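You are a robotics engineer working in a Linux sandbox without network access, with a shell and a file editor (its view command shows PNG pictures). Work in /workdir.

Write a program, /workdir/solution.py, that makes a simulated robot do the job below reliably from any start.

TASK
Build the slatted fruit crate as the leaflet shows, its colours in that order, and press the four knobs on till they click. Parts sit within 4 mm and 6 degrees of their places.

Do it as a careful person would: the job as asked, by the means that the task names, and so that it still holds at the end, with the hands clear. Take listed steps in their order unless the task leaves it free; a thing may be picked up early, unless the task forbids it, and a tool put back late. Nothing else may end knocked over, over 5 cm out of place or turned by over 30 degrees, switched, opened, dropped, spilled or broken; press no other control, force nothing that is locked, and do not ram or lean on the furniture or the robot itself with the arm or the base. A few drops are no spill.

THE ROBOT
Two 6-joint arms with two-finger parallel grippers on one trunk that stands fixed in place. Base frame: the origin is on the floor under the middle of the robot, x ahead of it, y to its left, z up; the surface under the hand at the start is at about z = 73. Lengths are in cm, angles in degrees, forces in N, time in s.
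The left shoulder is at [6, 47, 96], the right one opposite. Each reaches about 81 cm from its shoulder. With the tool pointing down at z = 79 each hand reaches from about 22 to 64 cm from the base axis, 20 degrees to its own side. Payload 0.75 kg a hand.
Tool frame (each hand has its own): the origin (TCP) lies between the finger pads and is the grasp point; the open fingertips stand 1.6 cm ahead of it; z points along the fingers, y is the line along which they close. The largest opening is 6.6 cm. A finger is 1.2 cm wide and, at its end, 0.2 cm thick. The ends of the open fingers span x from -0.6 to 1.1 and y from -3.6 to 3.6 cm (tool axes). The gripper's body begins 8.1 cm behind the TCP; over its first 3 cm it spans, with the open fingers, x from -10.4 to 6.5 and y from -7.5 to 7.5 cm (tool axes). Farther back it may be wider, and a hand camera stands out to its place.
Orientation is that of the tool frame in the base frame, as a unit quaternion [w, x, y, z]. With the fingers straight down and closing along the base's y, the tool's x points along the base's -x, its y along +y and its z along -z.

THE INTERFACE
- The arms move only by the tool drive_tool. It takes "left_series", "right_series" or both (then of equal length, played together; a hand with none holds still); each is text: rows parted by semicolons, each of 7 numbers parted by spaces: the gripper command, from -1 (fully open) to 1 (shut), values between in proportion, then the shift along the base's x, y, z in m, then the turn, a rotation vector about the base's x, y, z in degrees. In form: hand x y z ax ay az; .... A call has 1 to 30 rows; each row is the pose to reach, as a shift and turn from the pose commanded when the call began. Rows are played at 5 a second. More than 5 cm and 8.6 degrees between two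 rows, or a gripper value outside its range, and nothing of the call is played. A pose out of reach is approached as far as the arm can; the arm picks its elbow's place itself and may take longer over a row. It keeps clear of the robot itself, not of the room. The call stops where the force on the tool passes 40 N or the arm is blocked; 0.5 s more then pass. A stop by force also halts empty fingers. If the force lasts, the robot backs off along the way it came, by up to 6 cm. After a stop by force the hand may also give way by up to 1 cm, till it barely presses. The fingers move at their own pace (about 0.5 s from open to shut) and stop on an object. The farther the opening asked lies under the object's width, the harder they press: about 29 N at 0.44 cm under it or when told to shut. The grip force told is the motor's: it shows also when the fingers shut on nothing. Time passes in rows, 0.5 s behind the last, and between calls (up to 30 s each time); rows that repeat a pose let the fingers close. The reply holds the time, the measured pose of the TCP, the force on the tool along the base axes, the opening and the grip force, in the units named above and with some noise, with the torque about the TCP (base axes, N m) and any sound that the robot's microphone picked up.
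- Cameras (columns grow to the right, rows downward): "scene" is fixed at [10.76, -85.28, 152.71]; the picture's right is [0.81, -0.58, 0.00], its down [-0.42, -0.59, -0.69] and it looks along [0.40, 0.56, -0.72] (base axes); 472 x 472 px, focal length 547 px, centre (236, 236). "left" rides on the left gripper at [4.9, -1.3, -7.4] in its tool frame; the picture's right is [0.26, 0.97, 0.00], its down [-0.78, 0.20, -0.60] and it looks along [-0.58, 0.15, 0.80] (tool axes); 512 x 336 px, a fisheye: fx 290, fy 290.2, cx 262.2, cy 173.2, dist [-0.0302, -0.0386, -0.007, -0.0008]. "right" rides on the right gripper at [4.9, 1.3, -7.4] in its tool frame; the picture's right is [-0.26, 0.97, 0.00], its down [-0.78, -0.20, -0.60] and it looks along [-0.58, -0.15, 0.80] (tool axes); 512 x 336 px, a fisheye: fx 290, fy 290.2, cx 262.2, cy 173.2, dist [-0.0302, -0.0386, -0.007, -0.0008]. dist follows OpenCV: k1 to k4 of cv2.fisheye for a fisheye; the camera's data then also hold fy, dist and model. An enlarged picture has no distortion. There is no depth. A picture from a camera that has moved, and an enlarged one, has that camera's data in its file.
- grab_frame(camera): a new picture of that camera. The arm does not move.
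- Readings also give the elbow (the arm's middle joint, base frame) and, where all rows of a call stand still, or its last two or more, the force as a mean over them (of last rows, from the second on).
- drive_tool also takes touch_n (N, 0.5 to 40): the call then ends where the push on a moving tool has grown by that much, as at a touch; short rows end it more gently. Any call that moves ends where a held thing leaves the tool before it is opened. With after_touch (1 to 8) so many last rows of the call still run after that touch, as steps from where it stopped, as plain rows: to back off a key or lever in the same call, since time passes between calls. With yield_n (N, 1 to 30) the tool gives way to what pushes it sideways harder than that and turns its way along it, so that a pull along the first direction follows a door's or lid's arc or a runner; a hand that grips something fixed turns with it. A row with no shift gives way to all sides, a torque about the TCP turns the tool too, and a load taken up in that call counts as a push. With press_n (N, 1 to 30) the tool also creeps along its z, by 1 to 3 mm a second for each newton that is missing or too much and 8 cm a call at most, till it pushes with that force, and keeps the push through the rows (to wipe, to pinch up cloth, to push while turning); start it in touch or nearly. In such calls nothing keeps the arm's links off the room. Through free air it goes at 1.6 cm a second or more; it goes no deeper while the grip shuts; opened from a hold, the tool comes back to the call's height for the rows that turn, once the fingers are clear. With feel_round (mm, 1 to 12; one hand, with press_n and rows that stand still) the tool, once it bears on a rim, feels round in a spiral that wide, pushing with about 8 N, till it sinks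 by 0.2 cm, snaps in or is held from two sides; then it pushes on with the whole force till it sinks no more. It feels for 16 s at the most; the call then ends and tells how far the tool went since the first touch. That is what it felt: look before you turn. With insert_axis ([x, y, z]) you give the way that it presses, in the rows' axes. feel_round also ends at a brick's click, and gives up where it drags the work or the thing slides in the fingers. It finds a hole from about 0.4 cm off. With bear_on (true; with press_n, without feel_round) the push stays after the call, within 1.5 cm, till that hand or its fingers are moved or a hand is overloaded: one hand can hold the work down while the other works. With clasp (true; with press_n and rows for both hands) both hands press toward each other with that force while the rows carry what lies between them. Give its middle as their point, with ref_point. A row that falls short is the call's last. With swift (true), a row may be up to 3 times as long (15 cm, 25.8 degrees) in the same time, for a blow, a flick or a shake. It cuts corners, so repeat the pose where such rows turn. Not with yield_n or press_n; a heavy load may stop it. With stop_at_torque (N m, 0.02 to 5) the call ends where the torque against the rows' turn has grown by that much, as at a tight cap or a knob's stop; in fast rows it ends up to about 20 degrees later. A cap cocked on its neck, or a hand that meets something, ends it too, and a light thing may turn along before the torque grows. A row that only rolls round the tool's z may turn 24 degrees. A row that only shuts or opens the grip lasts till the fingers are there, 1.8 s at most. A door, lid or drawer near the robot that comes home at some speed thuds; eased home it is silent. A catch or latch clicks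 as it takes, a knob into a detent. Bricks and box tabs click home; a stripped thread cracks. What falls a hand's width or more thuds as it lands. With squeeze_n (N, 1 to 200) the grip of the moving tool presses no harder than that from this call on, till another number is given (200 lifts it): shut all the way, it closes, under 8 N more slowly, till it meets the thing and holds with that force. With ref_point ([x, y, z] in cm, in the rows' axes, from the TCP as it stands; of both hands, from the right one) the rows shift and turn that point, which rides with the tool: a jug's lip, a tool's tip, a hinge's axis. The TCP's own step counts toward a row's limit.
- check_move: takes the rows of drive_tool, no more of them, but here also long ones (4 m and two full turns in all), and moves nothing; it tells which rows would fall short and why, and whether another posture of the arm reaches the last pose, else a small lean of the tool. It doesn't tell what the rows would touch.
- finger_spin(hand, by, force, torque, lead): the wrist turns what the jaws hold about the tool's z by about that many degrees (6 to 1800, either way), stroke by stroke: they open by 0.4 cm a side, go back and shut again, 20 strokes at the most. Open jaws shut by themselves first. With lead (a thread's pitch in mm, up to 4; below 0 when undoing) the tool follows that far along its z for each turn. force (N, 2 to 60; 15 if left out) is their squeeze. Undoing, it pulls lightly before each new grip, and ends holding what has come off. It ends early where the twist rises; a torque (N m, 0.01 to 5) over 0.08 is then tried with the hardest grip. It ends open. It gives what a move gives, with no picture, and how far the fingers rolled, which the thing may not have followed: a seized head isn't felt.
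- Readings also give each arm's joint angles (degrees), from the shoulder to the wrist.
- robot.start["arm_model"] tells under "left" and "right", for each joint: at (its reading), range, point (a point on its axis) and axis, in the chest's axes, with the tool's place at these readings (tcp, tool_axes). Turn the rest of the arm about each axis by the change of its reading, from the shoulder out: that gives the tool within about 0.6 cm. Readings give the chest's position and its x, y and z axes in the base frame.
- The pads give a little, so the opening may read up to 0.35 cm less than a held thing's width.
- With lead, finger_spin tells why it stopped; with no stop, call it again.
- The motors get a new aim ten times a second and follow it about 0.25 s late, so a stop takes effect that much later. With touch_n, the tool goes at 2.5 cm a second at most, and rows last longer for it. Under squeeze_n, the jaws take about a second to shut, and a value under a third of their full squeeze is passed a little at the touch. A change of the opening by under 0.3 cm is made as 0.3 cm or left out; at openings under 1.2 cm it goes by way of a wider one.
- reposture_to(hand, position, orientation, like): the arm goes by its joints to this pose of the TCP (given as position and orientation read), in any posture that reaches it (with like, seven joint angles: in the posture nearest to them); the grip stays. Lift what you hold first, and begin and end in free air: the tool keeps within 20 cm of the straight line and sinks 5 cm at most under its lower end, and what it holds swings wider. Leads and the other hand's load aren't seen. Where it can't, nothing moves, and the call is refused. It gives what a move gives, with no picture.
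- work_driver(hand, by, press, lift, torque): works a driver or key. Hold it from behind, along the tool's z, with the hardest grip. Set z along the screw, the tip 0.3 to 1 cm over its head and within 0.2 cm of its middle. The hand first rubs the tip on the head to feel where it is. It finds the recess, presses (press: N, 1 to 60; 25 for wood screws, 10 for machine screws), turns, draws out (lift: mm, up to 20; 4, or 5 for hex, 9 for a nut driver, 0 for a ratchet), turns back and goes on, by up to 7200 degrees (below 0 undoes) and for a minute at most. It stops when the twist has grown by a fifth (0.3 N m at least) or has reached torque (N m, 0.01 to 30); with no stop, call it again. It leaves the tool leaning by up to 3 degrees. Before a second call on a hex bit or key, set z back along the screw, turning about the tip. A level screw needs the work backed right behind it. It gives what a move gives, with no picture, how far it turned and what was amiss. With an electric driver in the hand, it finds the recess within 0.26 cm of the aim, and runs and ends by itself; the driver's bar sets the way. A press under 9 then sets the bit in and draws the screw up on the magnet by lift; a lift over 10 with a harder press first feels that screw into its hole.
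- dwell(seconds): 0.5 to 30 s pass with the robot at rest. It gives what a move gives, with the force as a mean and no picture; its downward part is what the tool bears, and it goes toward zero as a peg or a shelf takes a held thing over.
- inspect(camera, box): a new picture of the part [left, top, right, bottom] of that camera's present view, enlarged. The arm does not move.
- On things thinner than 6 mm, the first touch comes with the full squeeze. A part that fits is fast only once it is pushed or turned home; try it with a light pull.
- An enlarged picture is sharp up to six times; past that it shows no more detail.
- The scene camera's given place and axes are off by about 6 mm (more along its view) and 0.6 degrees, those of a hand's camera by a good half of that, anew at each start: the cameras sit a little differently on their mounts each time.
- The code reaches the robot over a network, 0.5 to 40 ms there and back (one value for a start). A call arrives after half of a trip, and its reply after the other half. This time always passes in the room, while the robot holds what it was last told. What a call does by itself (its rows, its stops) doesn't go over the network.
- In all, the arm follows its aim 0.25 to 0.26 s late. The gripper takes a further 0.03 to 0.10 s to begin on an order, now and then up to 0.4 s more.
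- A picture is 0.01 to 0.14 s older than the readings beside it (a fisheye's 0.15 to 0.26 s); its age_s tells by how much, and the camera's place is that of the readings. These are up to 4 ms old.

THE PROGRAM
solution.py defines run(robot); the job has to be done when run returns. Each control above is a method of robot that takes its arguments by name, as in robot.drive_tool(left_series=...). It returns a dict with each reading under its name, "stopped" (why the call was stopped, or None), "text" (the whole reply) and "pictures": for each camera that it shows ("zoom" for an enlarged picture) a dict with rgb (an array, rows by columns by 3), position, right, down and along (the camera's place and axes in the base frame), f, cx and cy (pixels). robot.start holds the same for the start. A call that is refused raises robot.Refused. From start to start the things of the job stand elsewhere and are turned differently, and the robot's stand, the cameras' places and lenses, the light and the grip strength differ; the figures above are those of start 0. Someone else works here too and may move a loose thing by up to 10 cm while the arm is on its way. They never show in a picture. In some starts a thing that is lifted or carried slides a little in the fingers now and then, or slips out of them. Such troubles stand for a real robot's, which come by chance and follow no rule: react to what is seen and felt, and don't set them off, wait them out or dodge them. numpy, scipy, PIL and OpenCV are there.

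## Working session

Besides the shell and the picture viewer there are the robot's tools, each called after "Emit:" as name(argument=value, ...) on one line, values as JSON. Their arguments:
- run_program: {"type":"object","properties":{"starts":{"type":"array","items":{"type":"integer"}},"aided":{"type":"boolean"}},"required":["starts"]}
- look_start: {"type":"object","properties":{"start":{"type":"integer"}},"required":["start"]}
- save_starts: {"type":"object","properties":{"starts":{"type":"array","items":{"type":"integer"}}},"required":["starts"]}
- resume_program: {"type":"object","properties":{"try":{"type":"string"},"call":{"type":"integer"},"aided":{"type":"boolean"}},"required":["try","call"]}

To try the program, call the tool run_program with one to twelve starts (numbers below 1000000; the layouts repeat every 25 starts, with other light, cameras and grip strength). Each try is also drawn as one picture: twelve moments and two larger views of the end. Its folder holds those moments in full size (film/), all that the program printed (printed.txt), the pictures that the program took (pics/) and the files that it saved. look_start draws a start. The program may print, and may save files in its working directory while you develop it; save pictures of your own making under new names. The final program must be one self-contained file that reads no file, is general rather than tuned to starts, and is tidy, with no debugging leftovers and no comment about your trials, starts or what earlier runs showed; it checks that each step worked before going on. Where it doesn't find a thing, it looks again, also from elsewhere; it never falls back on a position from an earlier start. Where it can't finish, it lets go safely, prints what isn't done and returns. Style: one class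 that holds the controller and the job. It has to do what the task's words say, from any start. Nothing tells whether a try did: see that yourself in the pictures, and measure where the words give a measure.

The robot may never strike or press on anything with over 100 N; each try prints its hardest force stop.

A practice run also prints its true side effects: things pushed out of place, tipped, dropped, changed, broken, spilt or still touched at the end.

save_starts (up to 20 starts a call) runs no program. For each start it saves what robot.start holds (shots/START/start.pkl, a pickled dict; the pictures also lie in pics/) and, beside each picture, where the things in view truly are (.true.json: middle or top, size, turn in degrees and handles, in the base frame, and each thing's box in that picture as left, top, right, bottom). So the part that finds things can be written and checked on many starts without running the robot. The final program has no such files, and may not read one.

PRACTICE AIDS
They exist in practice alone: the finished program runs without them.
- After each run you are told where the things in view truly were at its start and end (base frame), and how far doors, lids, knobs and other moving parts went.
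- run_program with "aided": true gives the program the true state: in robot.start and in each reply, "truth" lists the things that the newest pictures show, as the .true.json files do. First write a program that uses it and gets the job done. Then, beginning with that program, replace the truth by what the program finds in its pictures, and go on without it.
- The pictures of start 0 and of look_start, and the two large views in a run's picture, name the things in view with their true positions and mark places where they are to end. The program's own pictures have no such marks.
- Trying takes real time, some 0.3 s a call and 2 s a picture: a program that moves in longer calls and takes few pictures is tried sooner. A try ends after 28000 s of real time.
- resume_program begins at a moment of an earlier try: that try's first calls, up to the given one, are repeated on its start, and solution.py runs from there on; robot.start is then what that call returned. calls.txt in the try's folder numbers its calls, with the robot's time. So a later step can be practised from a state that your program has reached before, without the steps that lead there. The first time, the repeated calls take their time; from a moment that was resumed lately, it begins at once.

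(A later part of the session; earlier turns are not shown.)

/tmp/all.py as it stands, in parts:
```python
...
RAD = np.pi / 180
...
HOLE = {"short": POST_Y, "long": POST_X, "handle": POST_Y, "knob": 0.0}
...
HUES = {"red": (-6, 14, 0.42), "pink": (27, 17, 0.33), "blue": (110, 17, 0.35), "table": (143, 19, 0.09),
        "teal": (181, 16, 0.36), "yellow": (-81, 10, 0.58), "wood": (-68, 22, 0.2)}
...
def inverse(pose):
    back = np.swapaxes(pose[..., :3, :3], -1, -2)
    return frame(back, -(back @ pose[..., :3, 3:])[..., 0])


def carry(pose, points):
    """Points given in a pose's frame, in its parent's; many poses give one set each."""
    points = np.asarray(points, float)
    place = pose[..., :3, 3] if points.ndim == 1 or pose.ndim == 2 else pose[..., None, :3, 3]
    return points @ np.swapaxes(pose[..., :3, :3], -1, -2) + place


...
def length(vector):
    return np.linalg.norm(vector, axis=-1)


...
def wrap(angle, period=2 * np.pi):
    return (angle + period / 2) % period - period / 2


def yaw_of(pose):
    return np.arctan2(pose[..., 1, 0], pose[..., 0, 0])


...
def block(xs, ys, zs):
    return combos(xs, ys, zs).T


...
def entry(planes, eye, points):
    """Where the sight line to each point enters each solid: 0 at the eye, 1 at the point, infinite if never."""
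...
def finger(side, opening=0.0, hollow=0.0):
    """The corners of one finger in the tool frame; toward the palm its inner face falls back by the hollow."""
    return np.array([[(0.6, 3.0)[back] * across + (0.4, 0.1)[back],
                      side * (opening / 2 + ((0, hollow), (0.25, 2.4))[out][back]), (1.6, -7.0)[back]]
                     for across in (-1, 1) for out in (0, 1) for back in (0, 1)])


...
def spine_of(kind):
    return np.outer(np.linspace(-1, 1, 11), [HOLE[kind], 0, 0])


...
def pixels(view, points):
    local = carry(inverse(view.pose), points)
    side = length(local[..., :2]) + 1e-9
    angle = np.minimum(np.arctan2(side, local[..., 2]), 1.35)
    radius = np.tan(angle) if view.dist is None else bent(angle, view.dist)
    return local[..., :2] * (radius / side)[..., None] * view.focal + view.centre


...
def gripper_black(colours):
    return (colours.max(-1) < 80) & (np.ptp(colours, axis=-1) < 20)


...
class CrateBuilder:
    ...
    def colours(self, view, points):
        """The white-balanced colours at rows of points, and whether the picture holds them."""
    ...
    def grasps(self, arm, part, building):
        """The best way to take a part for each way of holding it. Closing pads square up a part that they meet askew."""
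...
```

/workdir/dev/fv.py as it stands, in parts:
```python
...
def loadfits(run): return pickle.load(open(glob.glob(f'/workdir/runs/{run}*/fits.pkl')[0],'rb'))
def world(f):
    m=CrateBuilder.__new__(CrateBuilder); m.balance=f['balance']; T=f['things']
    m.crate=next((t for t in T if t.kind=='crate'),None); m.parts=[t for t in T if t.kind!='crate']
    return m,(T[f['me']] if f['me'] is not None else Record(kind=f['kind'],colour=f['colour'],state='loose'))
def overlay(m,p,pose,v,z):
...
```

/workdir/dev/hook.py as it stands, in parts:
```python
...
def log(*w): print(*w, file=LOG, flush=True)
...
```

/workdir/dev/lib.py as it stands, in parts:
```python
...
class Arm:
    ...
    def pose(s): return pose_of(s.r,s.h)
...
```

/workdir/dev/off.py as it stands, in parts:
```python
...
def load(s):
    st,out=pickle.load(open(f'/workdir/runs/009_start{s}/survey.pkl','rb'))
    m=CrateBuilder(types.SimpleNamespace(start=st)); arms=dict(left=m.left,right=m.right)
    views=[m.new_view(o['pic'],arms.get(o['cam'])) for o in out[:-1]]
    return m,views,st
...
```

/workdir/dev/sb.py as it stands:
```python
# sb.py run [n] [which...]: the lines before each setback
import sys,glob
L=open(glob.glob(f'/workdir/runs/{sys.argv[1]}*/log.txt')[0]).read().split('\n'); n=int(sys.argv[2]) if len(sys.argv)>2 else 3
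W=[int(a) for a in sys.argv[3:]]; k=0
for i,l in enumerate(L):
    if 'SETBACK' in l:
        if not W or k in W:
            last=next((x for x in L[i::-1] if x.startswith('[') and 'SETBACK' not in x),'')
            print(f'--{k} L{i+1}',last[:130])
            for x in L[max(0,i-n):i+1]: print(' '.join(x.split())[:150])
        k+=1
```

View /tmp/m.png

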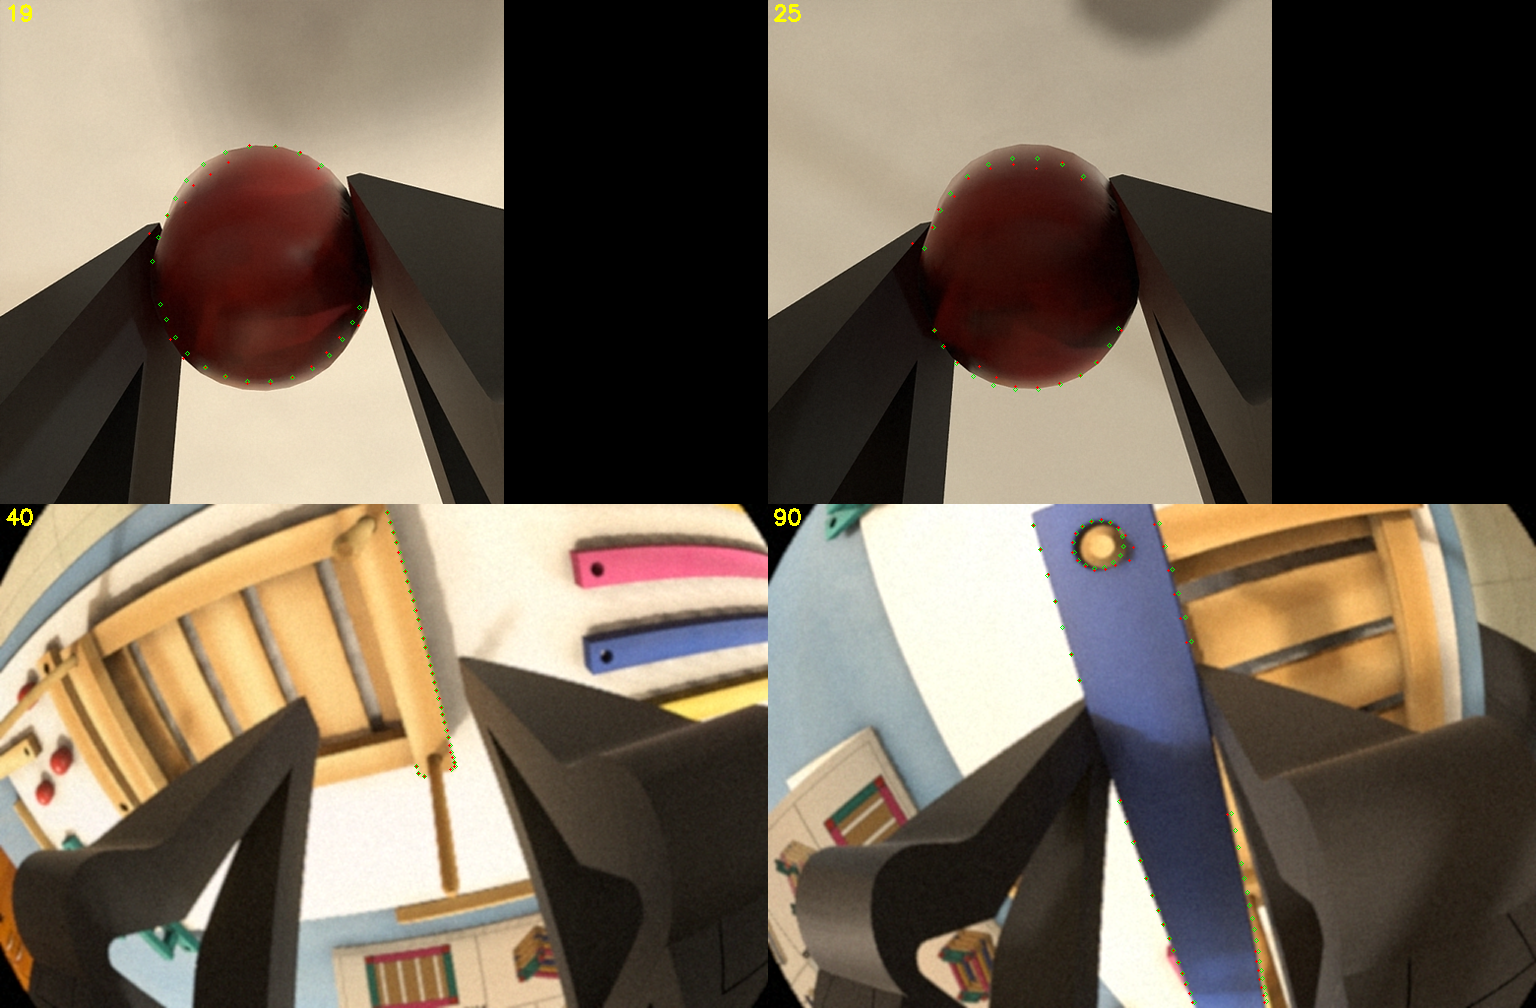

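```bash
cd /workdir; cat dev/off.py; cat > dev/hue.py <<'E'
# hue statistics on the top faces of fitted parts
exec(open('/workdir/dev/fv.py').read().split("if __name__")[0])
import collections
for run in sys.argv[1:]:
    F=loadfits(run); S=collections.defaultdict(list)
    for f in F:
        if f['kind'] in('crate',) or f['out'][1]<.25: continue
        m,p=world(f); v=f['views'][0]; pose=f['out'][0]
        pts=block((-.4,.4),(-.4,.4),(.9,)) if p.kind=='knob' else block(np.linspace(-1,1,9)*(HOLE[p.kind]-1),(-.85,.85),(.7,))
        pts=carry(pose,pts); c,w=m.colours(v,pts[None]); ok=w[0]&(entry(v.masks,v.pose[:3,3],pts).min(1,initial=9)>1)&~gripper_black(c[0])
        l=np.log(c[0][ok]+8); S[p.colour,v.camera]+=list(np.c_[l[:,0]-l[:,1],l[:,2]-l[:,1]])
    print(run,{k:v.round(2) for k,v in m.balance.items()})
    for k in sorted(S):
        a=np.array(S[k]); h=HUES[k[0]][0]+wrap(np.arctan2(a[:,1],a[:,0])-HUES[k[0]][0]*RAD)/RAD
        print('  ',k,len(a),'hue',np.percentile(h,[10,50,90]).round(),'sat',np.percentile(length(a),[10,50,90]).round(2),HUES[k[0]])
E
OMP_NUM_THREADS=1 timeout 300 python dev/hue.py 013_start2 013_start3 013_start8 013_start9 | head -60
```

```text
import sys,pickle,types,time,glob
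exec(compile(''.join(open(f).read() for f in sorted(glob.glob('/workdir/src/[a-p]_*.py'))),'/tmp/all.py','exec'))
open('/tmp/all.py','w').write(''.join(open(f).read() for f in sorted(glob.glob('/workdir/src/[a-p]_*.py'))))
np.set_printoptions(precision=2,suppress=True,linewidth=200)
def load(s):
    st,out=pickle.load(open(f'/workdir/runs/009_start{s}/survey.pkl','rb'))
    m=CrateBuilder(types.SimpleNamespace(start=st)); arms=dict(left=m.left,right=m.right)
    views=[m.new_view(o['pic'],arms.get(o['cam'])) for o in out[:-1]]
    return m,views,st
def draw(m,view,things,z=2,poses=None):
    im=cv2.resize(view.rgb,None,fx=z,fy=z,interpolation=cv2.INTER_CUBIC)
    for i,p in enumerate(things):
        e=m.edge_shifts(p,p.pose if poses is None else poses[i],view,0.25,m.solids(p,p.pose[:3,3]),.03)
        if e is None: continue
        for a,b,s,o in zip(pixels(view,e.place),pixels(view,e.place+e.across*e.shift[:,None]),e.strength,e.outline):
            cv2.circle(im,tuple(np.int32((a+.5)*z-.5)),1,(0,255,0) if o else (0,255,255),-1)
            if s>.3: cv2.circle(im,tuple(np.int32((b+.5)*z-.5)),0,(255,0,0),-1)
    return im
def truth_of(p,truth):
    nm={'crate':'crate floor','knob':'crate knob','handle':'handle slat','short':'short slat'}.get(p.kind,f'long {p.colour} slat')
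    c=p.pose[:3,3]+p.pose[:3,2]*{'crate':6.6,'handle':1.7}.get(p.kind,0)
    T=[t for t in truth if t['name']==nm]
    if not T: return None,None
    t=min(T,key=lambda t:length(c-t['centre'])); return t,c-t['centre']
013_start2 {'right': array([0.94, 0.98, 1.09], dtype=float32), 'left': array([0.95, 0.98, 1.08], dtype=float32), 'scene': array([0.9 , 0.99, 1.15], dtype=float32)}
   ('blue', 'left') 69 hue [107. 110. 112.] sat [0.44 0.49 0.59] (110, 17, 0.35)
   ('blue', 'right') 584 hue [110. 113. 116.] sat [0.32 0.42 0.59] (110, 17, 0.35)
   ('red', 'right') 36 hue [-11.  -8.   1.] sat [0.69 1.11 1.27] (-6, 14, 0.42)
   ('wood', 'right') 584 hue [-64. -61. -59.] sat [0.35 0.41 0.53] (-68, 22, 0.2)
   ('yellow', 'left') 41 hue [-82. -80. -78.] sat [0.78 1.12 1.24] (-81, 10, 0.58)
   ('yellow', 'right') 1076 hue [-79. -77. -73.] sat [0.53 0.74 0.98] (-81, 10, 0.58)
013_start3 {'scene': array([0.95, 0.97, 1.09], dtype=float32), 'left': array([0.96, 0.98, 1.07], dtype=float32), 'right': array([0.95, 0.99, 1.06], dtype=float32)}
   ('blue', 'left') 252 hue [103. 106. 109.] sat [0.31 0.37 0.43] (110, 17, 0.35)
   ('blue', 'right') 992 hue [ 97. 106. 113.] sat [0.11 0.33 0.48] (110, 17, 0.35)
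   ('red', 'right') 24 hue [-14. -11.  -7.] sat [0.66 1.13 1.31] (-6, 14, 0.42)
   ('wood', 'right') 486 hue [-74. -63. -59.] sat [0.33 0.5  0.62] (-68, 22, 0.2)
013_start8 {'left': array([0.92, 0.98, 1.13], dtype=float32), 'right': array([0.93, 0.98, 1.1 ], dtype=float32), 'scene': array([0.94, 0.97, 1.11], dtype=float32)}
   ('blue', 'left') 279 hue [106. 111. 115.] sat [0.33 0.42 0.6 ] (110, 17, 0.35)
   ('blue', 'right') 188 hue [105. 112. 116.] sat [0.4  0.53 0.65] (110, 17, 0.35)
   ('red', 'right') 144 hue [-15.  -9.  -3.] sat [0.69 1.09 1.28] (-6, 14, 0.42)
   ('wood', 'right') 593 hue [-65. -62. -60.] sat [0.35 0.43 0.52] (-68, 22, 0.2)
   ('yellow', 'left') 30 hue [-82. -81. -79.] sat [0.81 1.07 1.28] (-81, 10, 0.58)
013_start9 {'left': array([0.92, 0.98, 1.12], dtype=float32), 'scene': array([0.92, 0.98, 1.12], dtype=float32), 'right': array([0.92, 0.98, 1.12], dtype=float32)}
   ('blue', 'left') 46 hue [107. 114. 119.] sat [0.42 0.62 0.73] (110, 17, 0.35)
   ('blue', 'right') 450 hue [111. 114. 116.] sat [0.27 0.42 0.62] (110, 17, 0.35)
   ('pink', 'left') 99 hue [25. 27. 29.] sat [0.72 0.86 1.02] (27, 17, 0.33)
   ('pink', 'right') 180 hue [23. 26. 29.] sat [0.53 0.75 0.92] (27, 17, 0.33)
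   ('red', 'left') 224 hue [-10.  -7.  -5.] sat [0.93 1.1  1.26] (-6, 14, 0.42)
   ('red', 'right') 180 hue [-11.  -7.  -2.] sat [0.64 1.05 1.3 ] (-6, 14, 0.42)
   ('teal', 'right') 1826 hue [177. 179. 184.] sat [0.39 0.69 0.86] (181, 16, 0.36)
   ('wood', 'right') 843 hue [-65. -62. -51.] sat [0.15 0.39 0.49] (-68, 22, 0.2)
   ('yellow', 'left') 37 hue [-82. -80. -78.] sat [0.68 0.97 1.25] (-81, 10, 0.58)
   ('yellow', 'right') 1156 hue [-80. -77. -75.] sat [0.47 0.7  1.01] (-81, 10, 0.58)
```

```bash
cd /workdir; sed -n '276,316p' runs/013_start3/log.txt | sed 's/  */ /g' | grep -v "fit#\(7[5-9]\|8[0-7]\) " | cut -c1-130; grep -n "fit#\(7[0-9]\|8[0-7]\) " runs/013_start3/log.txt | sed 's/  */ /g' | cut -c1-90
```

```text
 fit#70 long held q 0.29 n 71 d [ 0.25 0.16 -0.16 -0.63 1.76 1.25]
 fit#71 long held q 0.27 n 106 d [ 0.27 -0.34 0.24 0.24 -3.22 -1.7 ]
 fit#72 long held q 0.43 n 45 d [ 0.37 0.47 -0.36 -0.27 4.29 3.08]
 fit#73 long held q 0.27 n 119 d [ 0.22 -0.64 0.44 0.48 -6.02 -3.43]
[327 t369] thread [ 0. -6.8 4.1]
 lead z 92.45 err [0.66 0.43 0.89] [ 0.74 -0.85 0.27] lag [ 0.4 -2.94 2.89 -1.15 -2.45 1.23] F [13.1 7.2 0.1]
 lead z 90.95 err [-0.18 -0.05 0.48] [-0.02 -0.33 -0.27] lag [ 0.28 -0.53 2.56 -1.01 -2.7 0.81] F [3.2 0.5 4. ]
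 fit#74 long held q 0.50 n 48 d [-0. 0.01 -0.06 0.89 0.36 0.04]
 fit#88 long held q 0.12 n 70 d [ 0.24 -0.04 -0.1 -0.5 -3.7 0.18]
 fit#89 crate loose q 0.64 n 141 d [-0.02 0.04 -0.01 -0. 0.04 -0.09]
 lead z 90.07 err [-0.05 -0.08 0.35] [ 0.23 -0.33 -0.01] lag [ 0. 0.13 2.24 -1.04 -2.63 0.87] F [0.8 2.1 5.4]
 lead z 89.57 err [-0.03 -0.08 0.04] [ 0.07 -0. 0.04] lag [ 0.44 0.3 2.04 -1.09 -2.55 1.02] F [1.7 0.3 5.5]
 lead z 89.27 err [-0.01 -0.06 -0.1 ] [-0.02 -0.08 0.04] lag [ 0.47 0.33 1.77 -1.01 -2.25 1.03] F [1.3 0.7 5.5]
 lead z 89.07 err [-0.06 -0.06 -0.15] [-0.01 0.24 0.02] lag [ 0.55 0.23 1.22 -0.87 -2.2 1.16] F [-9. -6.6 1.3]
 miss [-0.06 -0.06 10.25 -0.07 -0.06 10.25]
 lead z 88.92 err [-0.08 0.01 -0.02] [-0.1 0.15 -0.13] lag [ 0.49 0.21 1.2 -1.12 -2.36 0.99] F [-7.4 -4. 2.6]
 miss [-0.09 0.01 10.24 -0.04 0. 10.2 ]
 lead z 88.82 err [-0.03 0.03 -0.13] [ 0.05 -0.17 0.04] lag [ 0.41 0.23 1.29 -1.05 -1.91 0.64] F [3.2 1.2 5.5]
 miss [-0.02 0.03 10.01 -0.04 0.03 10.03]
 lead z 88.57 err [-0.02 0. 0.09] [ 0.05 -0.16 0.2 ] lag [ 0.03 0.45 0.74 -1. -1.39 0.77] F [-6.3 -2.3 2.6]
 lead z 88.17 err [0.05 0.05 0.34] [ 0.21 -0.31 0.38] lag [ 0. 0.86 1.19 -1. -1.84 1.36] F [0.7 2.9 9.4]
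 lead z 87.67 err [-0.06 -0.09 -0.05] [ 0.04 0.12 -0.31] lag [ 0.12 0.92 0.99 -1.12 -1.79 1.22] F [2.1 2.3 5.6]
 lead z 87.07 err [-0.03 -0.06 0.15] [-0.14 -0.19 -0.13] lag [ 0.42 1.19 0.84 -0.9 -1.85 0.96] F [ 5.1 3.7 16.6]
 lead z 86.47 err [ 0.03 -0.07 0.72] [-0.16 -0.52 -0.11] lag [ 0.35 2.03 0.94 -0.29 -2.46 0.42] F [-1.2 -1.1 19.9]
 lead z 92.19 err [-0.13 0.04 -2.37] [-0.83 2.34 0.12] lag [ 0.41 -2.56 0.46 -0.7 -1.4 0.68] F [ 0.5 0. -10. ]
 lead z 90.97 err [0.26 0.06 0.09] [-0.19 -0.4 -0.01] lag [ 0.35 -2.81 1.43 -0.58 -1.89 0.74] F [12.7 8.3 -3.2]
 fit#90 long held q 0.68 n 60 d [-0.2 -0.47 0.01 1.83 -4.4 -2.87]
 fit#91 long held q 0.48 n 59 d [-0.15 -0.23 0.07 -0.28 -3.1 -1.03]
276: fit#70 long held q 0.29 n 71 d [ 0.25 0.16 -0.16 -0.63 1.76 1.25]
277: fit#71 long held q 0.27 n 106 d [ 0.27 -0.34 0.24 0.24 -3.22 -1.7 ]
278: fit#72 long held q 0.43 n 45 d [ 0.37 0.47 -0.36 -0.27 4.29 3.08]
279: fit#73 long held q 0.27 n 119 d [ 0.22 -0.64 0.44 0.48 -6.02 -3.43]
283: fit#74 long held q 0.50 n 48 d [-0. 0.01 -0.06 0.89 0.36 0.04]
284: fit#75 long held q 0.49 n 44 d [ 0.1 0.13 -0.1 0.49 2.81 0.82]
285: fit#76 long held q 0.41 n 67 d [-0.08 -0.17 0.02 -1.92 -2.46 -0.94]
286: fit#77 long held q 0.44 n 43 d [ 0.3 -0. 0.06 0.53 4.69 0.11]
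287: fit#78 long held q 0.28 n 89 d [-0.16 -0.06 -0.09 -1.16 -3.37 -0.65]
288: fit#79 long held q 0.35 n 36 d [-0.01 -0.05 -0.07 -0.62 -0.66 -0.02]
289: fit#80 long held q 0.36 n 35 d [ 0.03 0.13 -0.14 -0.49 1.76 1.45]
290: fit#81 long held q 0.23 n 55 d [-0.07 -0.18 -0.01 -0.61 -3.75 -0.91]
291: fit#82 long held q 0.33 n 31 d [ 0.07 0.23 -0.17 -0.3 3.88 2.47]
292: fit#83 long held q 0.09 n 83 d [-0.09 -0.07 -0.11 -0.89 -3.83 -0.76]
293: fit#84 long held q 0.25 n 45 d [ 0.31 -0.01 -0.06 -0.56 -1.03 0.37]
294: fit#85 long held q 0.24 n 43 d [ 0.4 0.01 -0.05 -0.63 0.29 0.49]
295: fit#86 long held q 0.18 n 65 d [ 0.2 -0.16 0.02 -0.27 -3.06 -0.48]
296: fit#87 long held q 0.24 n 45 d [ 0.56 -0.01 0.01 -0.99 1.42 0.38]
```

```bash
cd /workdir; OMP_NUM_THREADS=1 timeout 120 python dev/fv.py 013_start3 41 42 72 74 | head
```

```text
(no output)
```

View /tmp/m.png

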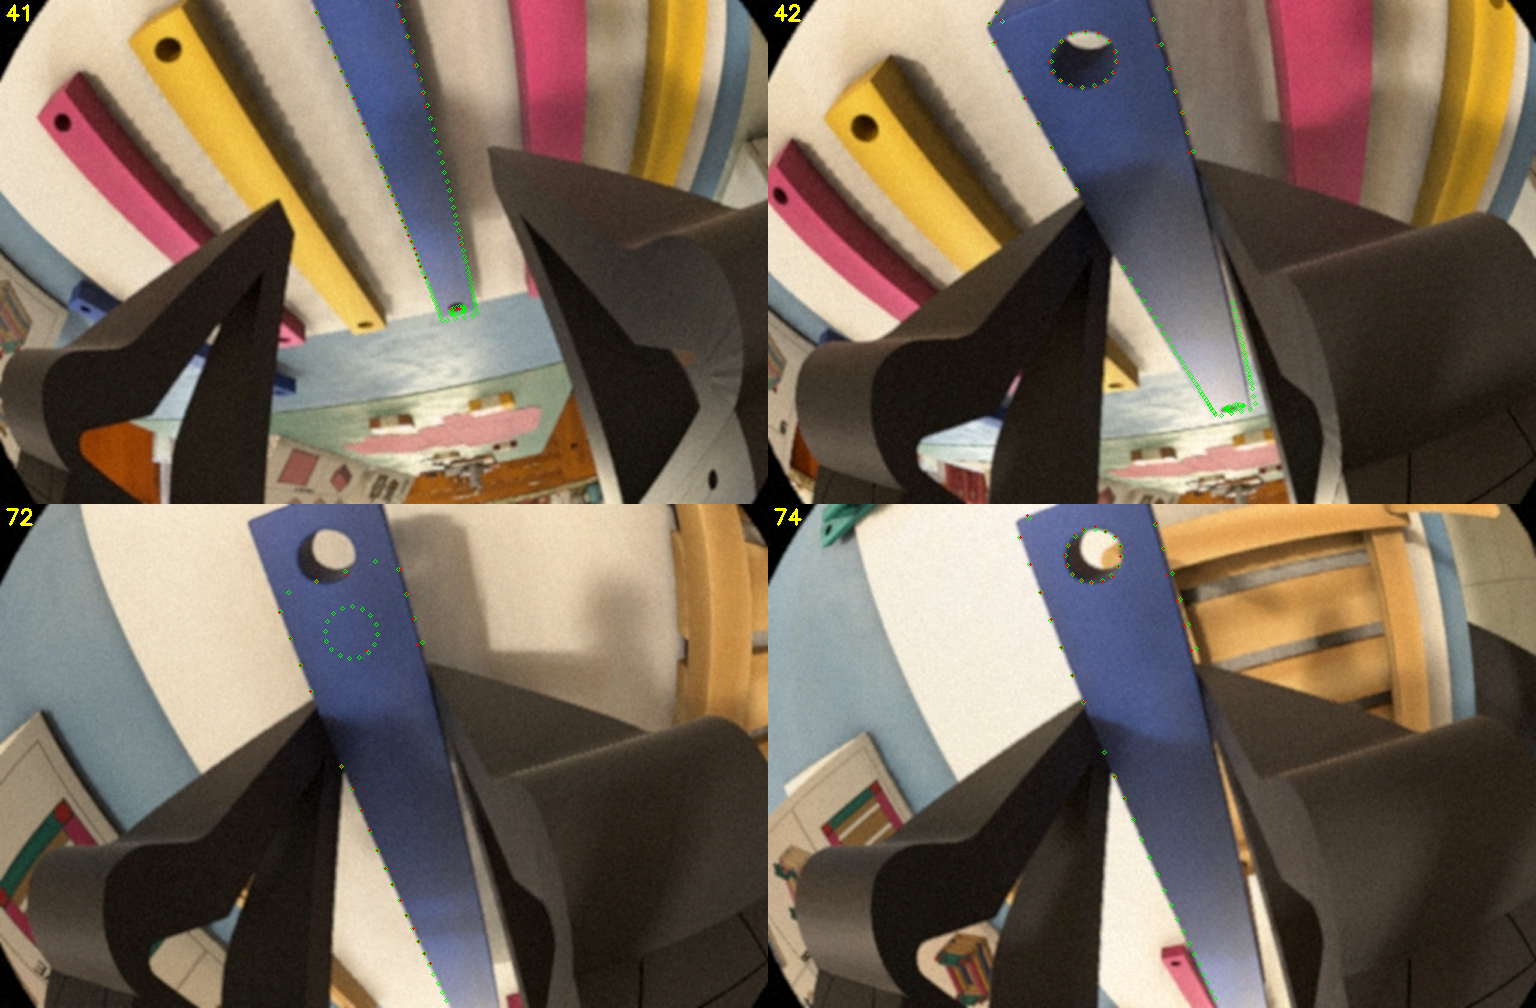

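```bash
cd /workdir; timeout 60 python dev/sb.py 013_start2 26 1 | cut -c1-135; cat > dev/holds.py <<'E'
exec(open('/workdir/dev/fv.py').read().split("if __name__")[0])
for run in sys.argv[1:]:
    F=loadfits(run); R=[]
    for i,f in enumerate(F):
        m,p=world(f)
        if p.state!='held' or p.kind=='knob' or f['out'][1]<.75: continue
        v=f['views'][0]; h=inverse(v.tool)@f['out'][0]; ax=h[:3,0]*np.sign(h[0,0]); ay=h[:3,1]*np.sign(h[1,1])
        at=h[:3,3]+ax*(0.42-h[0,3])/ax[0]
        R.append((v.camera=='right',at[1],at[2],np.arcsin(ax[1])/RAD,np.arcsin(ay[2])/RAD))
    R=np.array(R)
    for c in (0,1):
        a=R[R[:,0]==c,1:]
        if len(a): print(run,c,len(a),'y z yaw roll: median',np.median(a,0),'p10',np.percentile(a,10,0),'p90',np.percentile(a,90,0))
E
OMP_NUM_THREADS=1 timeout 300 python dev/holds.py 013_start2 013_start3 013_start8 013_start9 | head
```

```text
--1 L615 [564 t578] thread [0.  6.8 6.9]
fit#162 long held q 0.79 n 80 d [-0.24 -0.12 -0.31 1.33 0.64 -0.13]
fit#163 long held q 0.79 n 68 d [-0.26 0.07 -0.7 1.34 5.05 1.33]
fit#164 long held q 0.77 n 80 d [-0.24 -0.24 0.41 0.68 -6.04 -1.09]
fit#165 long held q 0.78 n 51 d [-0.11 0.48 -0.3 0.08 5. 4.32]
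fit#166 long held q 0.75 n 81 d [ -0.35 -0.38 1.22 0.19 -13.44 -2.29]
fit#167 crate loose q 0.72 n 138 d [ 0.02 -0.03 -0.01 0.04 -0.05 0.15]
lead z 90.68 err [-0.04 0.04 0.03] [ 0.38 -0.07 -0.04] lag [ 0.3 -1.31 1.2 -0.85 -1.96 0.69] F [ 9.9 6.9 -0.7]
lead z 90.18 err [-0.04 -0.02 0.1 ] [-0.03 -0.47 0. ] lag [ 0.12 0.7 0.92 -0.57 -1.72 0.36] F [2.8 0.8 5.1]
lead z 89.88 err [ 0.05 -0.13 0.05] [ 0.07 -0.05 0.15] lag [ 0.01 0.85 0.84 -0.3 -1.71 0.49] F [2.2 0.8 5.1]
lead z 89.68 err [-0.02 -0.06 -0.01] [0.16 0.02 0.14] lag [ 0.49 0.96 0.69 -0.42 -1.6 1.07] F [3.5 1.3 5.3]
miss [-0.01 -0.06 7.58 -0.06 -0.05 7.64]
lead z 89.18 err [-0.03 0.09 0. ] [-0.11 0.1 -0.25] lag [ 0.33 0.84 0.84 -0.68 -1.78 0.67] F [0.9 2.4 4.3]
lead z 88.78 err [0.05 0.05 0.12] [ 0.23 -0.06 -0.01] lag [ 0.06 0.96 0.97 -0.84 -1.85 0.58] F [1.5 3.1 6.2]
lead z 88.28 err [-0.09 0.02 -0.07] [-0.25 -0.22 0.03] lag [ 0.1 1. 0.76 -0.51 -1.63 0.36] F [3.6 2.6 5.7]
lead z 87.68 err [-0.01 -0.03 0.02] [0.04 0.37 0.56] lag [-0.12 0.87 0.94 -0.43 -1.99 0.89] F [1.2 2.8 4.9]
lead z 87.08 err [-0.05 -0.05 0.17] [0.01 0.04 0.25] lag [ 0.24 1.15 0.93 -0.66 -2.28 1.4 ] F [ 0.2 0.9 12.4]
fit#168 long held q 0.82 n 53 d [-0.04 0.02 0.13 -0.25 -1.63 0.22]
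fit#169 crate loose q 0.56 n 136 d [-0.1 -0.03 -0.01 0.04 -0.05 0.09]
miss [ 0.02 -0.07 4.99 -0.12 -0.07 5.53]
lead z 85.90 err [-0.04 0.12 -0.06] [ 0.52 -0.09 0.13] lag [ 0.25 1.25 0.29 -1.07 -1.77 1.79] F [-2.4 0.4 6.7]
lead z 84.69 err [0.11 0.1 0.36] [ 0.01 -0.26 -0.15] lag [ 0.16 1.61 1.05 -0.95 -2.27 1.47] F [ 3.3 4.5 21. ]
lead z 83.48 err [-0.07 0.03 -0. ] [ 0.11 -0.18 -0.15] lag [-0.28 1.79 0.79 -0.75 -1.98 1.01] F [-0.4 3. 15.2]
lead z 82.27 err [-0.18 -0. -0.01] [-0.03 0.16 -0.07] lag [-0.4 1.91 0.56 -0.86 -2.01 0.9 ] F [-2.9 3.4 18.2]
grip 2.9 2.91 0.2
lead z 92.12 err [ 0.14 -0.48 -1.02] [-0.88 0.95 -0.64] lag [ 0.31 -1.18 -0.24 -0.64 -1.02 0.86] F [-1.2 0.6 -7.1]
fit#170 crate loose q 0.13 n 446 d [-0.62 0.37 0.01 0. -0. 2.88]
[598] SETBACK the wood crate part is not where it should be confirm<sight<check_seat<thread<build_in<complete<build<main<run<<modu
013_start2 0 2 y z yaw roll: median [ 0.09  1.41  0.4  -0.9 ] p10 [ 0.05  1.25 -0.1  -1.32] p90 [ 0.14  1.56  0.91 -0.47]
013_start2 1 28 y z yaw roll: median [-0.01  1.24  0.6   0.79] p10 [-0.08  1.15 -0.29 -0.43] p90 [0.03 1.37 1.53 7.27]
013_start3 1 13 y z yaw roll: median [-0.04  1.14 -0.13  0.81] p10 [-0.06  0.87 -2.17  0.08] p90 [ 0.04  1.2  -0.01  3.66]
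013_start8 0 2 y z yaw roll: median [0.02 1.39 1.38 1.04] p10 [0.01 1.26 0.08 0.15] p90 [0.02 1.52 2.69 1.93]
013_start8 1 25 y z yaw roll: median [ 0.03  1.14 -0.12 -0.22] p10 [ 0.02  1.05 -0.75 -2.83] p90 [0.05 1.18 0.21 0.86]
013_start9 0 4 y z yaw roll: median [ 0.15  1.19  0.38 -0.47] p10 [ 0.15  1.09  0.1  -0.77] p90 [ 0.16  1.35  0.74 -0.06]
013_start9 1 56 y z yaw roll: median [-0.03  1.17  0.54  0.89] p10 [-0.06  0.96 -0.17 -0.32] p90 [-0.02  1.36  1.04  1.93]
```

```bash
cd /workdir; sed -n '321,330p;358,372p;831,839p;878,892p' runs/013_start9/log.txt | sed 's/  */ /g' | cut -c1-135
```

```text
[372 t404] pick left long blue [61.28 19.2 74.73] roll 1 z [ 0.05 -0.4 -0.91] off 4.5 cost 1.4
 lead z 108.00 err [0.39 0.27 0.63] [ 1.92 -1.97 0.15] lag [ 0.38 -1.7 1.69 -0.5 -0.49 0.12] F [8. 2.7 3.7]
 lead z 81.52 err [-1.47 -0.19 -1.3 ] [1.41 2.43 0.54] lag [-0.09 0.8 -1.32 -0.46 -1.13 0.77] F [-17.5 5.9 1.7]
 fit#79 long loose q 0.80 n 95 d [-0.81 -0.33 -0.13 -6.56 0.17 -0.17]
 lead z 79.22 err [ 0.2 0.02 -0.34] [-0.15 0.24 -0.23] lag [-0.27 -1.71 0.18 -0.22 -1.66 0.43] F [19. -5.5 -4.7]
 lead z 77.82 err [ 0.13 -0.03 0.37] [-0. -0.59 0.15] lag [-0.2 0.37 -0.07 -0.37 -1.24 0.57] F [ 6.9 -1.5 2.8]
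 lead z 76.62 err [-0.14 0.13 -0. ] [-0.06 0.22 -0.05] lag [ 0.01 0.58 -0.9 -0.17 -1.31 0.3 ] F [-15.9 4.3 5. ]
 lead z 76.17 err [0.08 0.05 0.46] [-0.04 -0.27 -0.02] lag [-0.39 1.1 -1.02 -0.25 -1.46 0.3 ] F [-15.9 5.4 8.2]
 lead z 76.02 err [ 0.28 -0.05 0.63] [-0.19 -0.7 0.24] lag [-0.39 1.68 -0.97 -0.3 -1.27 0.51] F [-16.3 7. 12.4]
[381] SETBACK the fingers missed the blue long part pick<move<complete<build<main<run<<module><_run_code<_run_module_as_ma
[443 t497] survey 18 mat [ 47.67 -14.67] crate [ 38.55 -21.26] minq 0.64 built 3
[443 t497] pick left long blue [61.28 19.19 74.75] roll 1 z [ 0.05 -0.4 -0.91] off 5.3 cost 1.4
 lead z 81.19 err [-0.23 0.39 0.28] [ 0.59 -0.41 0.3 ] lag [ 0.1 1.07 -2.13 -0.41 0.04 -0.16] F [-11.7 4.3 3.4]
 fit#86 long loose q 0.90 n 66 d [ 0.12 0.06 0.07 0.19 -0.04 -0.41]
 lead z 78.89 err [-0.08 0.05 -0.09] [0.19 0.15 0.31] lag [ 0.13 1.17 -2.44 -0.6 0.22 0.46] F [-18.4 4.4 3.1]
 lead z 77.49 err [ 0.07 -0.04 -0.05] [ 0.14 0.1 -0.13] lag [ 0.18 0.81 -1.78 -0.83 -0.19 0.65] F [-18.2 4.8 4.3]
 lead z 76.29 err [ 0.22 -0.23 0.38] [-0.53 -0.58 -0.24] lag [ 0.22 0.92 -0.99 -0.34 -0.16 0.19] F [ 5.3 -1.3 4.6]
 lead z 75.84 err [ 0.1 -0.04 0.22] [-0.18 -0.43 0.36] lag [ 0.24 1.31 -1.39 0.07 0.41 0.02] F [12.9 -4.2 8.7]
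 lead z 75.69 err [ 0.07 -0.03 0.4 ] [-0.13 -0.11 -0.07] lag [ 0.21 1.62 -1.65 0.11 0.46 0.29] F [-15.9 3. 7.4]
 grip 0 2.1 33.1
 lead z 80.08 err [-0.35 0.28 -1.73] [ 0.93 2.1 -0.1 ] lag [ 0.12 -2.26 -0.33 -0.55 -0.75 0.62] F [-4.6 1.1 -6.2]
 fit#87 long held q 0.95 n 55 d [-0.11 0.17 0.03 0.58 1.33 -0.26]
[455 t511] put [44.5 5.5 74.6] yaw 90 roll 0
 lead z 79.33 err [-0.07 -0.36 1.01] [-0.74 -1.55 0.21] lag [ 0.35 0.96 -0.99 -0.96 0.21 1.29] F [ 3.4 -1.4 3. ]
 lead z 77.33 err [-0.3 0.27 -0.12] [ 0.23 0.81 -0.09] lag [ 0.51 1.07 -1.81 -0.7 -0.37 1.06] F [-10.5 7.8 3.7]
 lead z 108.00 err [0.35 0.14 0.89] [ 0.43 -2.07 0. ] lag [-0.24 -1.59 2.1 -0.42 -0.95 0.21] F [7.8 3. 4.7]
 lead z 81.52 err [-1.04 0.73 -1.42] [1.18 1.89 0.37] lag [-0.03 0.8 -1.41 -0.26 -1.29 0.72] F [-15.8 8.3 2.1]
 fit#232 long loose q 0.90 n 96 d [-0.59 0.01 -0.01 -1.87 0.01 -0.15]
 lead z 79.22 err [0.07 0.13 0.07] [ 0.07 -0.35 -0.11] lag [-0.13 1.03 -1.71 -0.37 -1.01 0.42] F [-14. 7.3 4. ]
 lead z 77.82 err [ 0.17 -0.02 -0.11] [-0.06 -0.21 -0.07] lag [-0.18 0.68 -1.27 -0.37 -0.94 0.25] F [-15.9 8.5 2.6]
 lead z 76.62 err [-0.03 -0.05 -0.09] [-0.11 0.56 0.13] lag [-0.23 0.31 -0.33 -0.17 -1.54 0.51] F [-8.8 4.8 3.5]
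 lead z 76.17 err [ 0.25 -0.12 0.36] [-0.5 -0.52 0.16] lag [-0.29 0.55 -0.2 0.2 -1.26 0.3 ] F [11.2 -4. 9.5]
 lead z 76.02 err [ 0.22 -0.11 0.5 ] [-0.5 -0.26 0.52] lag [-0.36 0.94 -0.08 0.76 -0.8 0.36] F [-5.3 3. 9.8]
[824] SETBACK the fingers missed the pink long part pick<move<complete<build<main<run<<module><_run_code<_run_module_as_ma
[920 t965] survey 18 mat [ 47.67 -14.67] crate [ 37.3 -21.68] minq 0.64 built 11
[920 t965] pick left long pink [55.76 11.52 74.85] roll -1 z [-0. -0.21 -0.98] off 5.0 cost -0.9
 lead z 81.26 err [-0.24 0.09 0.26] [ 0.78 -0.36 -0.01] lag [ 0.49 0.42 -1.11 -0.65 -0.48 0.09] F [-17.4 9.7 1.1]
 fit#239 long loose q 0.98 n 66 d [ 0.22 0.1 0.02 0.12 -0.01 0.08]
 lead z 78.96 err [0.15 0.06 0.56] [-0.31 -0.17 0.42] lag [ 0.33 0.96 -0.67 -0.48 -0.71 0.57] F [ 0.5 -0.1 4.2]
 lead z 77.56 err [ 0.03 -0.11 -0.07] [-0.11 -0.06 0.2 ] lag [ 0.05 0.8 -0.51 -0.42 -0.57 0.8 ] F [ 4.8 -3.4 3.3]
 lead z 76.36 err [ 0.01 0.09 -0.05] [ 0.01 -0.06 -0.12] lag [ 0.31 0.86 -0.74 -0.42 -0.39 0.56] F [ 5.2 -3.1 2.8]
 lead z 75.91 err [0.1 0.08 0.33] [-0.15 -0.19 0.14] lag [-0.15 1.27 -1.31 -0.37 -0.39 0.31] F [-18.2 10.1 8.9]
 lead z 75.76 err [ 0.22 -0.01 0.47] [-0.24 -0.42 0.17] lag [-0.24 1.67 -1.19 -0.37 -0.42 0.4 ] F [-10.4 6.8 12.3]
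 grip 0 2.1 33.2
 lead z 80.22 err [-0.66 0.2 -2.17] [ 1.08 1.75 -0.63] lag [-0.1 -1.94 -1.44 -0.22 0.1 -0.07] F [-3. 1.5 -5.7]
 fit#240 long held q 0.95 n 55 d [-0.07 0.2 -0.14 0.74 0.02 -0.52]
[932 t978] put [40. 4. 74.6] yaw 60 roll 0
 lead z 79.37 err [ 0.33 -0.28 0.78] [-0.65 -0.47 0.53] lag [-0.15 -1.47 -0.36 -0.35 -0.59 0.64] F [ 13.6 -12.3 -3.9]
 lead z 77.37 err [-0.11 0. 0.82] [-0.45 -0.66 -0.11] lag [-0.02 1.61 -1.52 -0.43 -0.11 0.61] F [ 3.3 -2.7 2.8]
```

```bash
cd /workdir; grep -n "SETBACK" runs/013_start2/log.txt | cut -c1-120 | head -5; timeout 60 python dev/sb.py 013_start2 9 2 | cut -c1-135; python - <<'E'
import json,glob
for s in (2,):
    f=sorted(glob.glob(f'/workdir/shots/{s}/pics/*scene.true.json'))[0]
    for t in json.load(open(f)) if isinstance(json.load(open(f)),list) else json.load(open(f))['things']:
        if t['name'] in('crate board','short slat'): print({k:v for k,v in t.items() if k!='box'})
E
grep -n "survey" runs/013_start2/log.txt | head -2; cat dev/per1.py; ls shots runs | tr '\n' ' '
```

```text
303:[331] SETBACK the blue long part is not where it should be confirm<pick<build_in<complete<build<main<run<<module><_r
615:[598] SETBACK the wood crate part is not where it should be confirm<sight<check_seat<thread<build_in<complete<build<
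652:[688] SETBACK the fingers missed the wood short part pick<build_in<complete<build<main<run<<module><_run_code<_run_m
677:[744] SETBACK the right arm stopped: stopped in row 1 (right hand): the force on the tool passed its limit at 40 N (
769:[834] SETBACK the right arm stopped: stopped in row 1 (right hand): the force on the tool passed its limit at 40 N (
--2 L652 [681 t700] pick right short wood [ 35.23 -56.41  73.69] roll 0 z [ 0.  0. -1.] off 3.0 cost 2.6
miss [-0.05 0.04 0.09 -0.02 0.03 0.06]
[681 t700] survey 18 mat [ 42.33 -15. ] crate [ 38.15 -24.52] minq 0.75 built 8
[681 t700] pick right short wood [ 35.23 -56.41 73.69] roll 0 z [ 0. 0. -1.] off 3.0 cost 2.6
lead z 80.53 err [-0.84 0.09 0.27] [0.49 0.16 1.06] lag [ 0.61 1.79 0.31 -1.16 -1.79 2.03] F [ 3. -0.4 5.6]
fit#171 short loose q 0.95 n 99 d [-0.07 -0.01 0.02 1.38 0.19 -0.08]
lead z 78.23 err [-0.32 0.22 -0.02] [ 0.51 0.15 -0.12] lag [ 1.04 2.07 -0.65 -2.05 -1.79 3.02] F [-5.4 1. 5.4]
lead z 76.83 err [-0.13 0.18 -0.17] [-0.05 0.27 -0.23] lag [ 0.68 1.8 -0.86 -1.72 -1.58 2.13] F [-8.1 1.8 4.4]
lead z 75.63 err [0.05 0.01 0.23] [-0.28 0.17 0.35] lag [ 0.06 2.21 -0.73 -1.04 -2.2 1.36] F [-10.3 4.2 16.5]
lead z 75.18 err [ 0.27 -0.11 0.63] [-0.19 -0.75 0.36] lag [ 0.14 3.52 -0.34 -1.03 -2.72 2.03] F [-8.8 2.3 37.1]
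[688] SETBACK the fingers missed the wood short part pick<build_in<complete<build<main<run<<module><_run_code<_run_module_a
{'name': 'short slat', 'centre': [33.3, -31.8, 74.6], 'size': [15.8, 2.2, 1.4], 'yaw': 0.0, 'tilt': 0, 'foot_top_z': [73.9, 75.3]}
{'name': 'short slat', 'centre': [33.3, -37.4, 74.6], 'size': [15.8, 2.2, 1.4], 'yaw': 0.0, 'tilt': 0, 'foot_top_z': [73.9, 75.3]}
{'name': 'short slat', 'centre': [33.3, -43.0, 74.6], 'size': [15.8, 2.2, 1.4], 'yaw': 0.0, 'tilt': 0, 'foot_top_z': [73.9, 75.3]}
{'name': 'short slat', 'centre': [33.3, -48.6, 74.6], 'size': [15.8, 2.2, 1.4], 'yaw': 0.0, 'tilt': 0, 'foot_top_z': [73.9, 75.3]}
{'name': 'short slat', 'centre': [35.1, -56.2, 73.7], 'size': [15.8, 2.2, 1.4], 'yaw': -5.0, 'tilt': 0, 'foot_top_z': [73.0, 74.4]}
{'name': 'short slat', 'centre': [63.2, -14.2, 73.7], 'size': [15.8, 2.2, 1.4], 'yaw': 88.0, 'tilt': 0, 'foot_top_z': [73.0, 74.4]}
32:[86 t96] survey 18 mat [ 42.33 -15.  ] crate [ 46.99 -15.03] minq 0.75 built 0
320:[380 t406] survey 18 mat [ 42.33 -15.  ] crate [ 39.32 -21.86] minq 0.74 built 3
exec(open('/workdir/dev/off.py').read())
for s in sys.argv[1:]:
    m,views,st=load(s); t0=time.time(); notes=[]; m.calibrate(views); m.balance_white(views); t1=time.time()
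    sh=m.top_view(views); m.map_furniture(sh); t2=time.time()
    m.map_crate(sh,views); m.map_parts(sh,views); m.map_floor(); t3=time.time()
    print('start',s,'t %.1f %.1f %.1f'%(t1-t0,t2-t1,t3-t2),np.array([n[2:] for n in notes[:2]]).ravel(),m.right.errors[6:9],m.left.errors[6:9],len(m.parts),len(notes)-2)
    D=[truth_of(p,st['truth']) for p in [m.crate]+m.parts]; mean=np.median([d for t,d in D],0)
    for p,(t,d) in zip([m.crate]+m.parts,D):
        tilt=np.degrees(np.arccos(p.pose[2,2])); dy=wrap(yaw_of(p.pose)/RAD-t['yaw'],180); q=round(p.quality,2)
        if p.kind=='knob': print('   knob',p.pose[:3,3],p.pose[:3,2] if lying(p.pose) else '',q,end=''); continue
        if t['tilt'] or abs(tilt-t['tilt'])>4 or length(d-mean)>.5 or q<.55 or p.kind=='crate': print('  ',p.kind,p.colour,d-mean,'dyaw %.1f tilt %.0f/%d'%(dy,tilt,t['tilt']),q)
    print(); pickle.dump((m.__dict__|{'robot':None},views,st),open(f'/tmp/map{s}.pkl','wb'))
runs: 002_start1 003_start0 004_start0 005_start1 006_start0 007_start0 008_start5 009_start0 009_start11 009_start2 009_start3 009_start5 009_start6 009_start8 009_start9 010_start5 011_start2 011_start9 012_start2 012_start5 012_start9 013_start2 013_start3 013_start8 013_start9  shots: 0 1 10 11 2 3 4 5 6 7 8 9 
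```

```bash
cd /workdir; cat > /tmp/a.py <<'E'
exec(open('/workdir/dev/fv.py').read().split("if __name__")[0])
F=loadfits('013_start2'); f=F[171]; m0,p0=world(f); v=f['views'][0]
m=CrateBuilder.__new__(CrateBuilder); m.__dict__=pickle.load(open('/workdir/runs/013_start2/state681.pkl','rb'))
part=min(m.parts,key=lambda p:length(p.pose[:3,3]-p0.pose[:3,3]))
g=m.grasps(m.right,part,True); print(g.opening,g.cost); print(m.mat[:2,3],yaw_of(m.mat)/RAD, carry(inverse(m.mat),carry(part.pose,spine_of('short')[::10])))
for t,o in zip(g.tools,g.opening): print(carry(inverse(part.pose)@t,finger(1,o)[[0,2]]),carry(inverse(part.pose)@t,finger(-1,o)[[0,2]]))
im=overlay(m0,p0,f['out'][0],v,2); P=lambda a: np.int32((pixels(v,a)+.5)*2-.5)
for a in P(carry(m.mat,np.c_[np.linspace(-17.75,17.75,80),np.full(80,-38.75),np.zeros(80)])): cv2.circle(im,tuple(a),1,(255,0,255),-1)
cv2.imwrite('/tmp/m.png',im[...,::-1])
E
OMP_NUM_THREADS=1 timeout 100 python /tmp/a.py | head -40; sed -n '670,677p' runs/013_start2/log.txt | sed 's/  */ /g' | cut -c1-135
```

```text
[3.1] [2.56]
[ 42.33 -15.  ] 0.0 [[ -0.33 -41.98  -0.21]
 [-13.88 -40.84  -0.2 ]]
[[ 2.78 -1.55 -0.26]
 [ 2.78 -1.8  -0.26]] [[ 2.78  1.55 -0.27]
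 [ 2.78  1.8  -0.27]]
[737 t773] pick right short wood [ 35.24 -56.41 73.7 ] roll 0 z [ 0. 0. -1.] off 3.0 cost 5.6
 lead z 80.53 err [-0.62 0.21 0.4 ] [0.25 0.05 0.81] lag [-0.07 1.9 0.36 -0.8 -1.72 1.12] F [3.1 0.1 5.1]
 fit#172 short loose q 0.94 n 97 d [-0.05 0.01 -0. 1.82 0.16 -0.09]
 lead z 78.23 err [-0.37 0.16 -0.13] [ 0.49 0.55 -0.36] lag [ 0.4 1.84 -0.41 -1.43 -1.96 1.69] F [-5. 0.8 3.7]
 lead z 76.83 err [-0.07 -0.01 -0.05] [ 0.02 -0.12 0.12] lag [ 0.51 1.86 -0.63 -1.52 -1.64 1.99] F [-6.1 0.4 5. ]
 lead z 75.63 err [-0.02 0.04 0.22] [-0.09 -0.13 0.12] lag [ 0.4 2.39 -0.81 -1.45 -1.84 1.94] F [-10.1 2.2 17.1]
 !reply {'stops so far': '1, the hardest at 40 N', 'stopped in row 1 (right hand)': 'the force on the tool passed its limit at 40 N (th
[744] SETBACK the right arm stopped: stopped in row 1 (right hand): the force on the tool passed its limit at 40 N (the readings are fr
```

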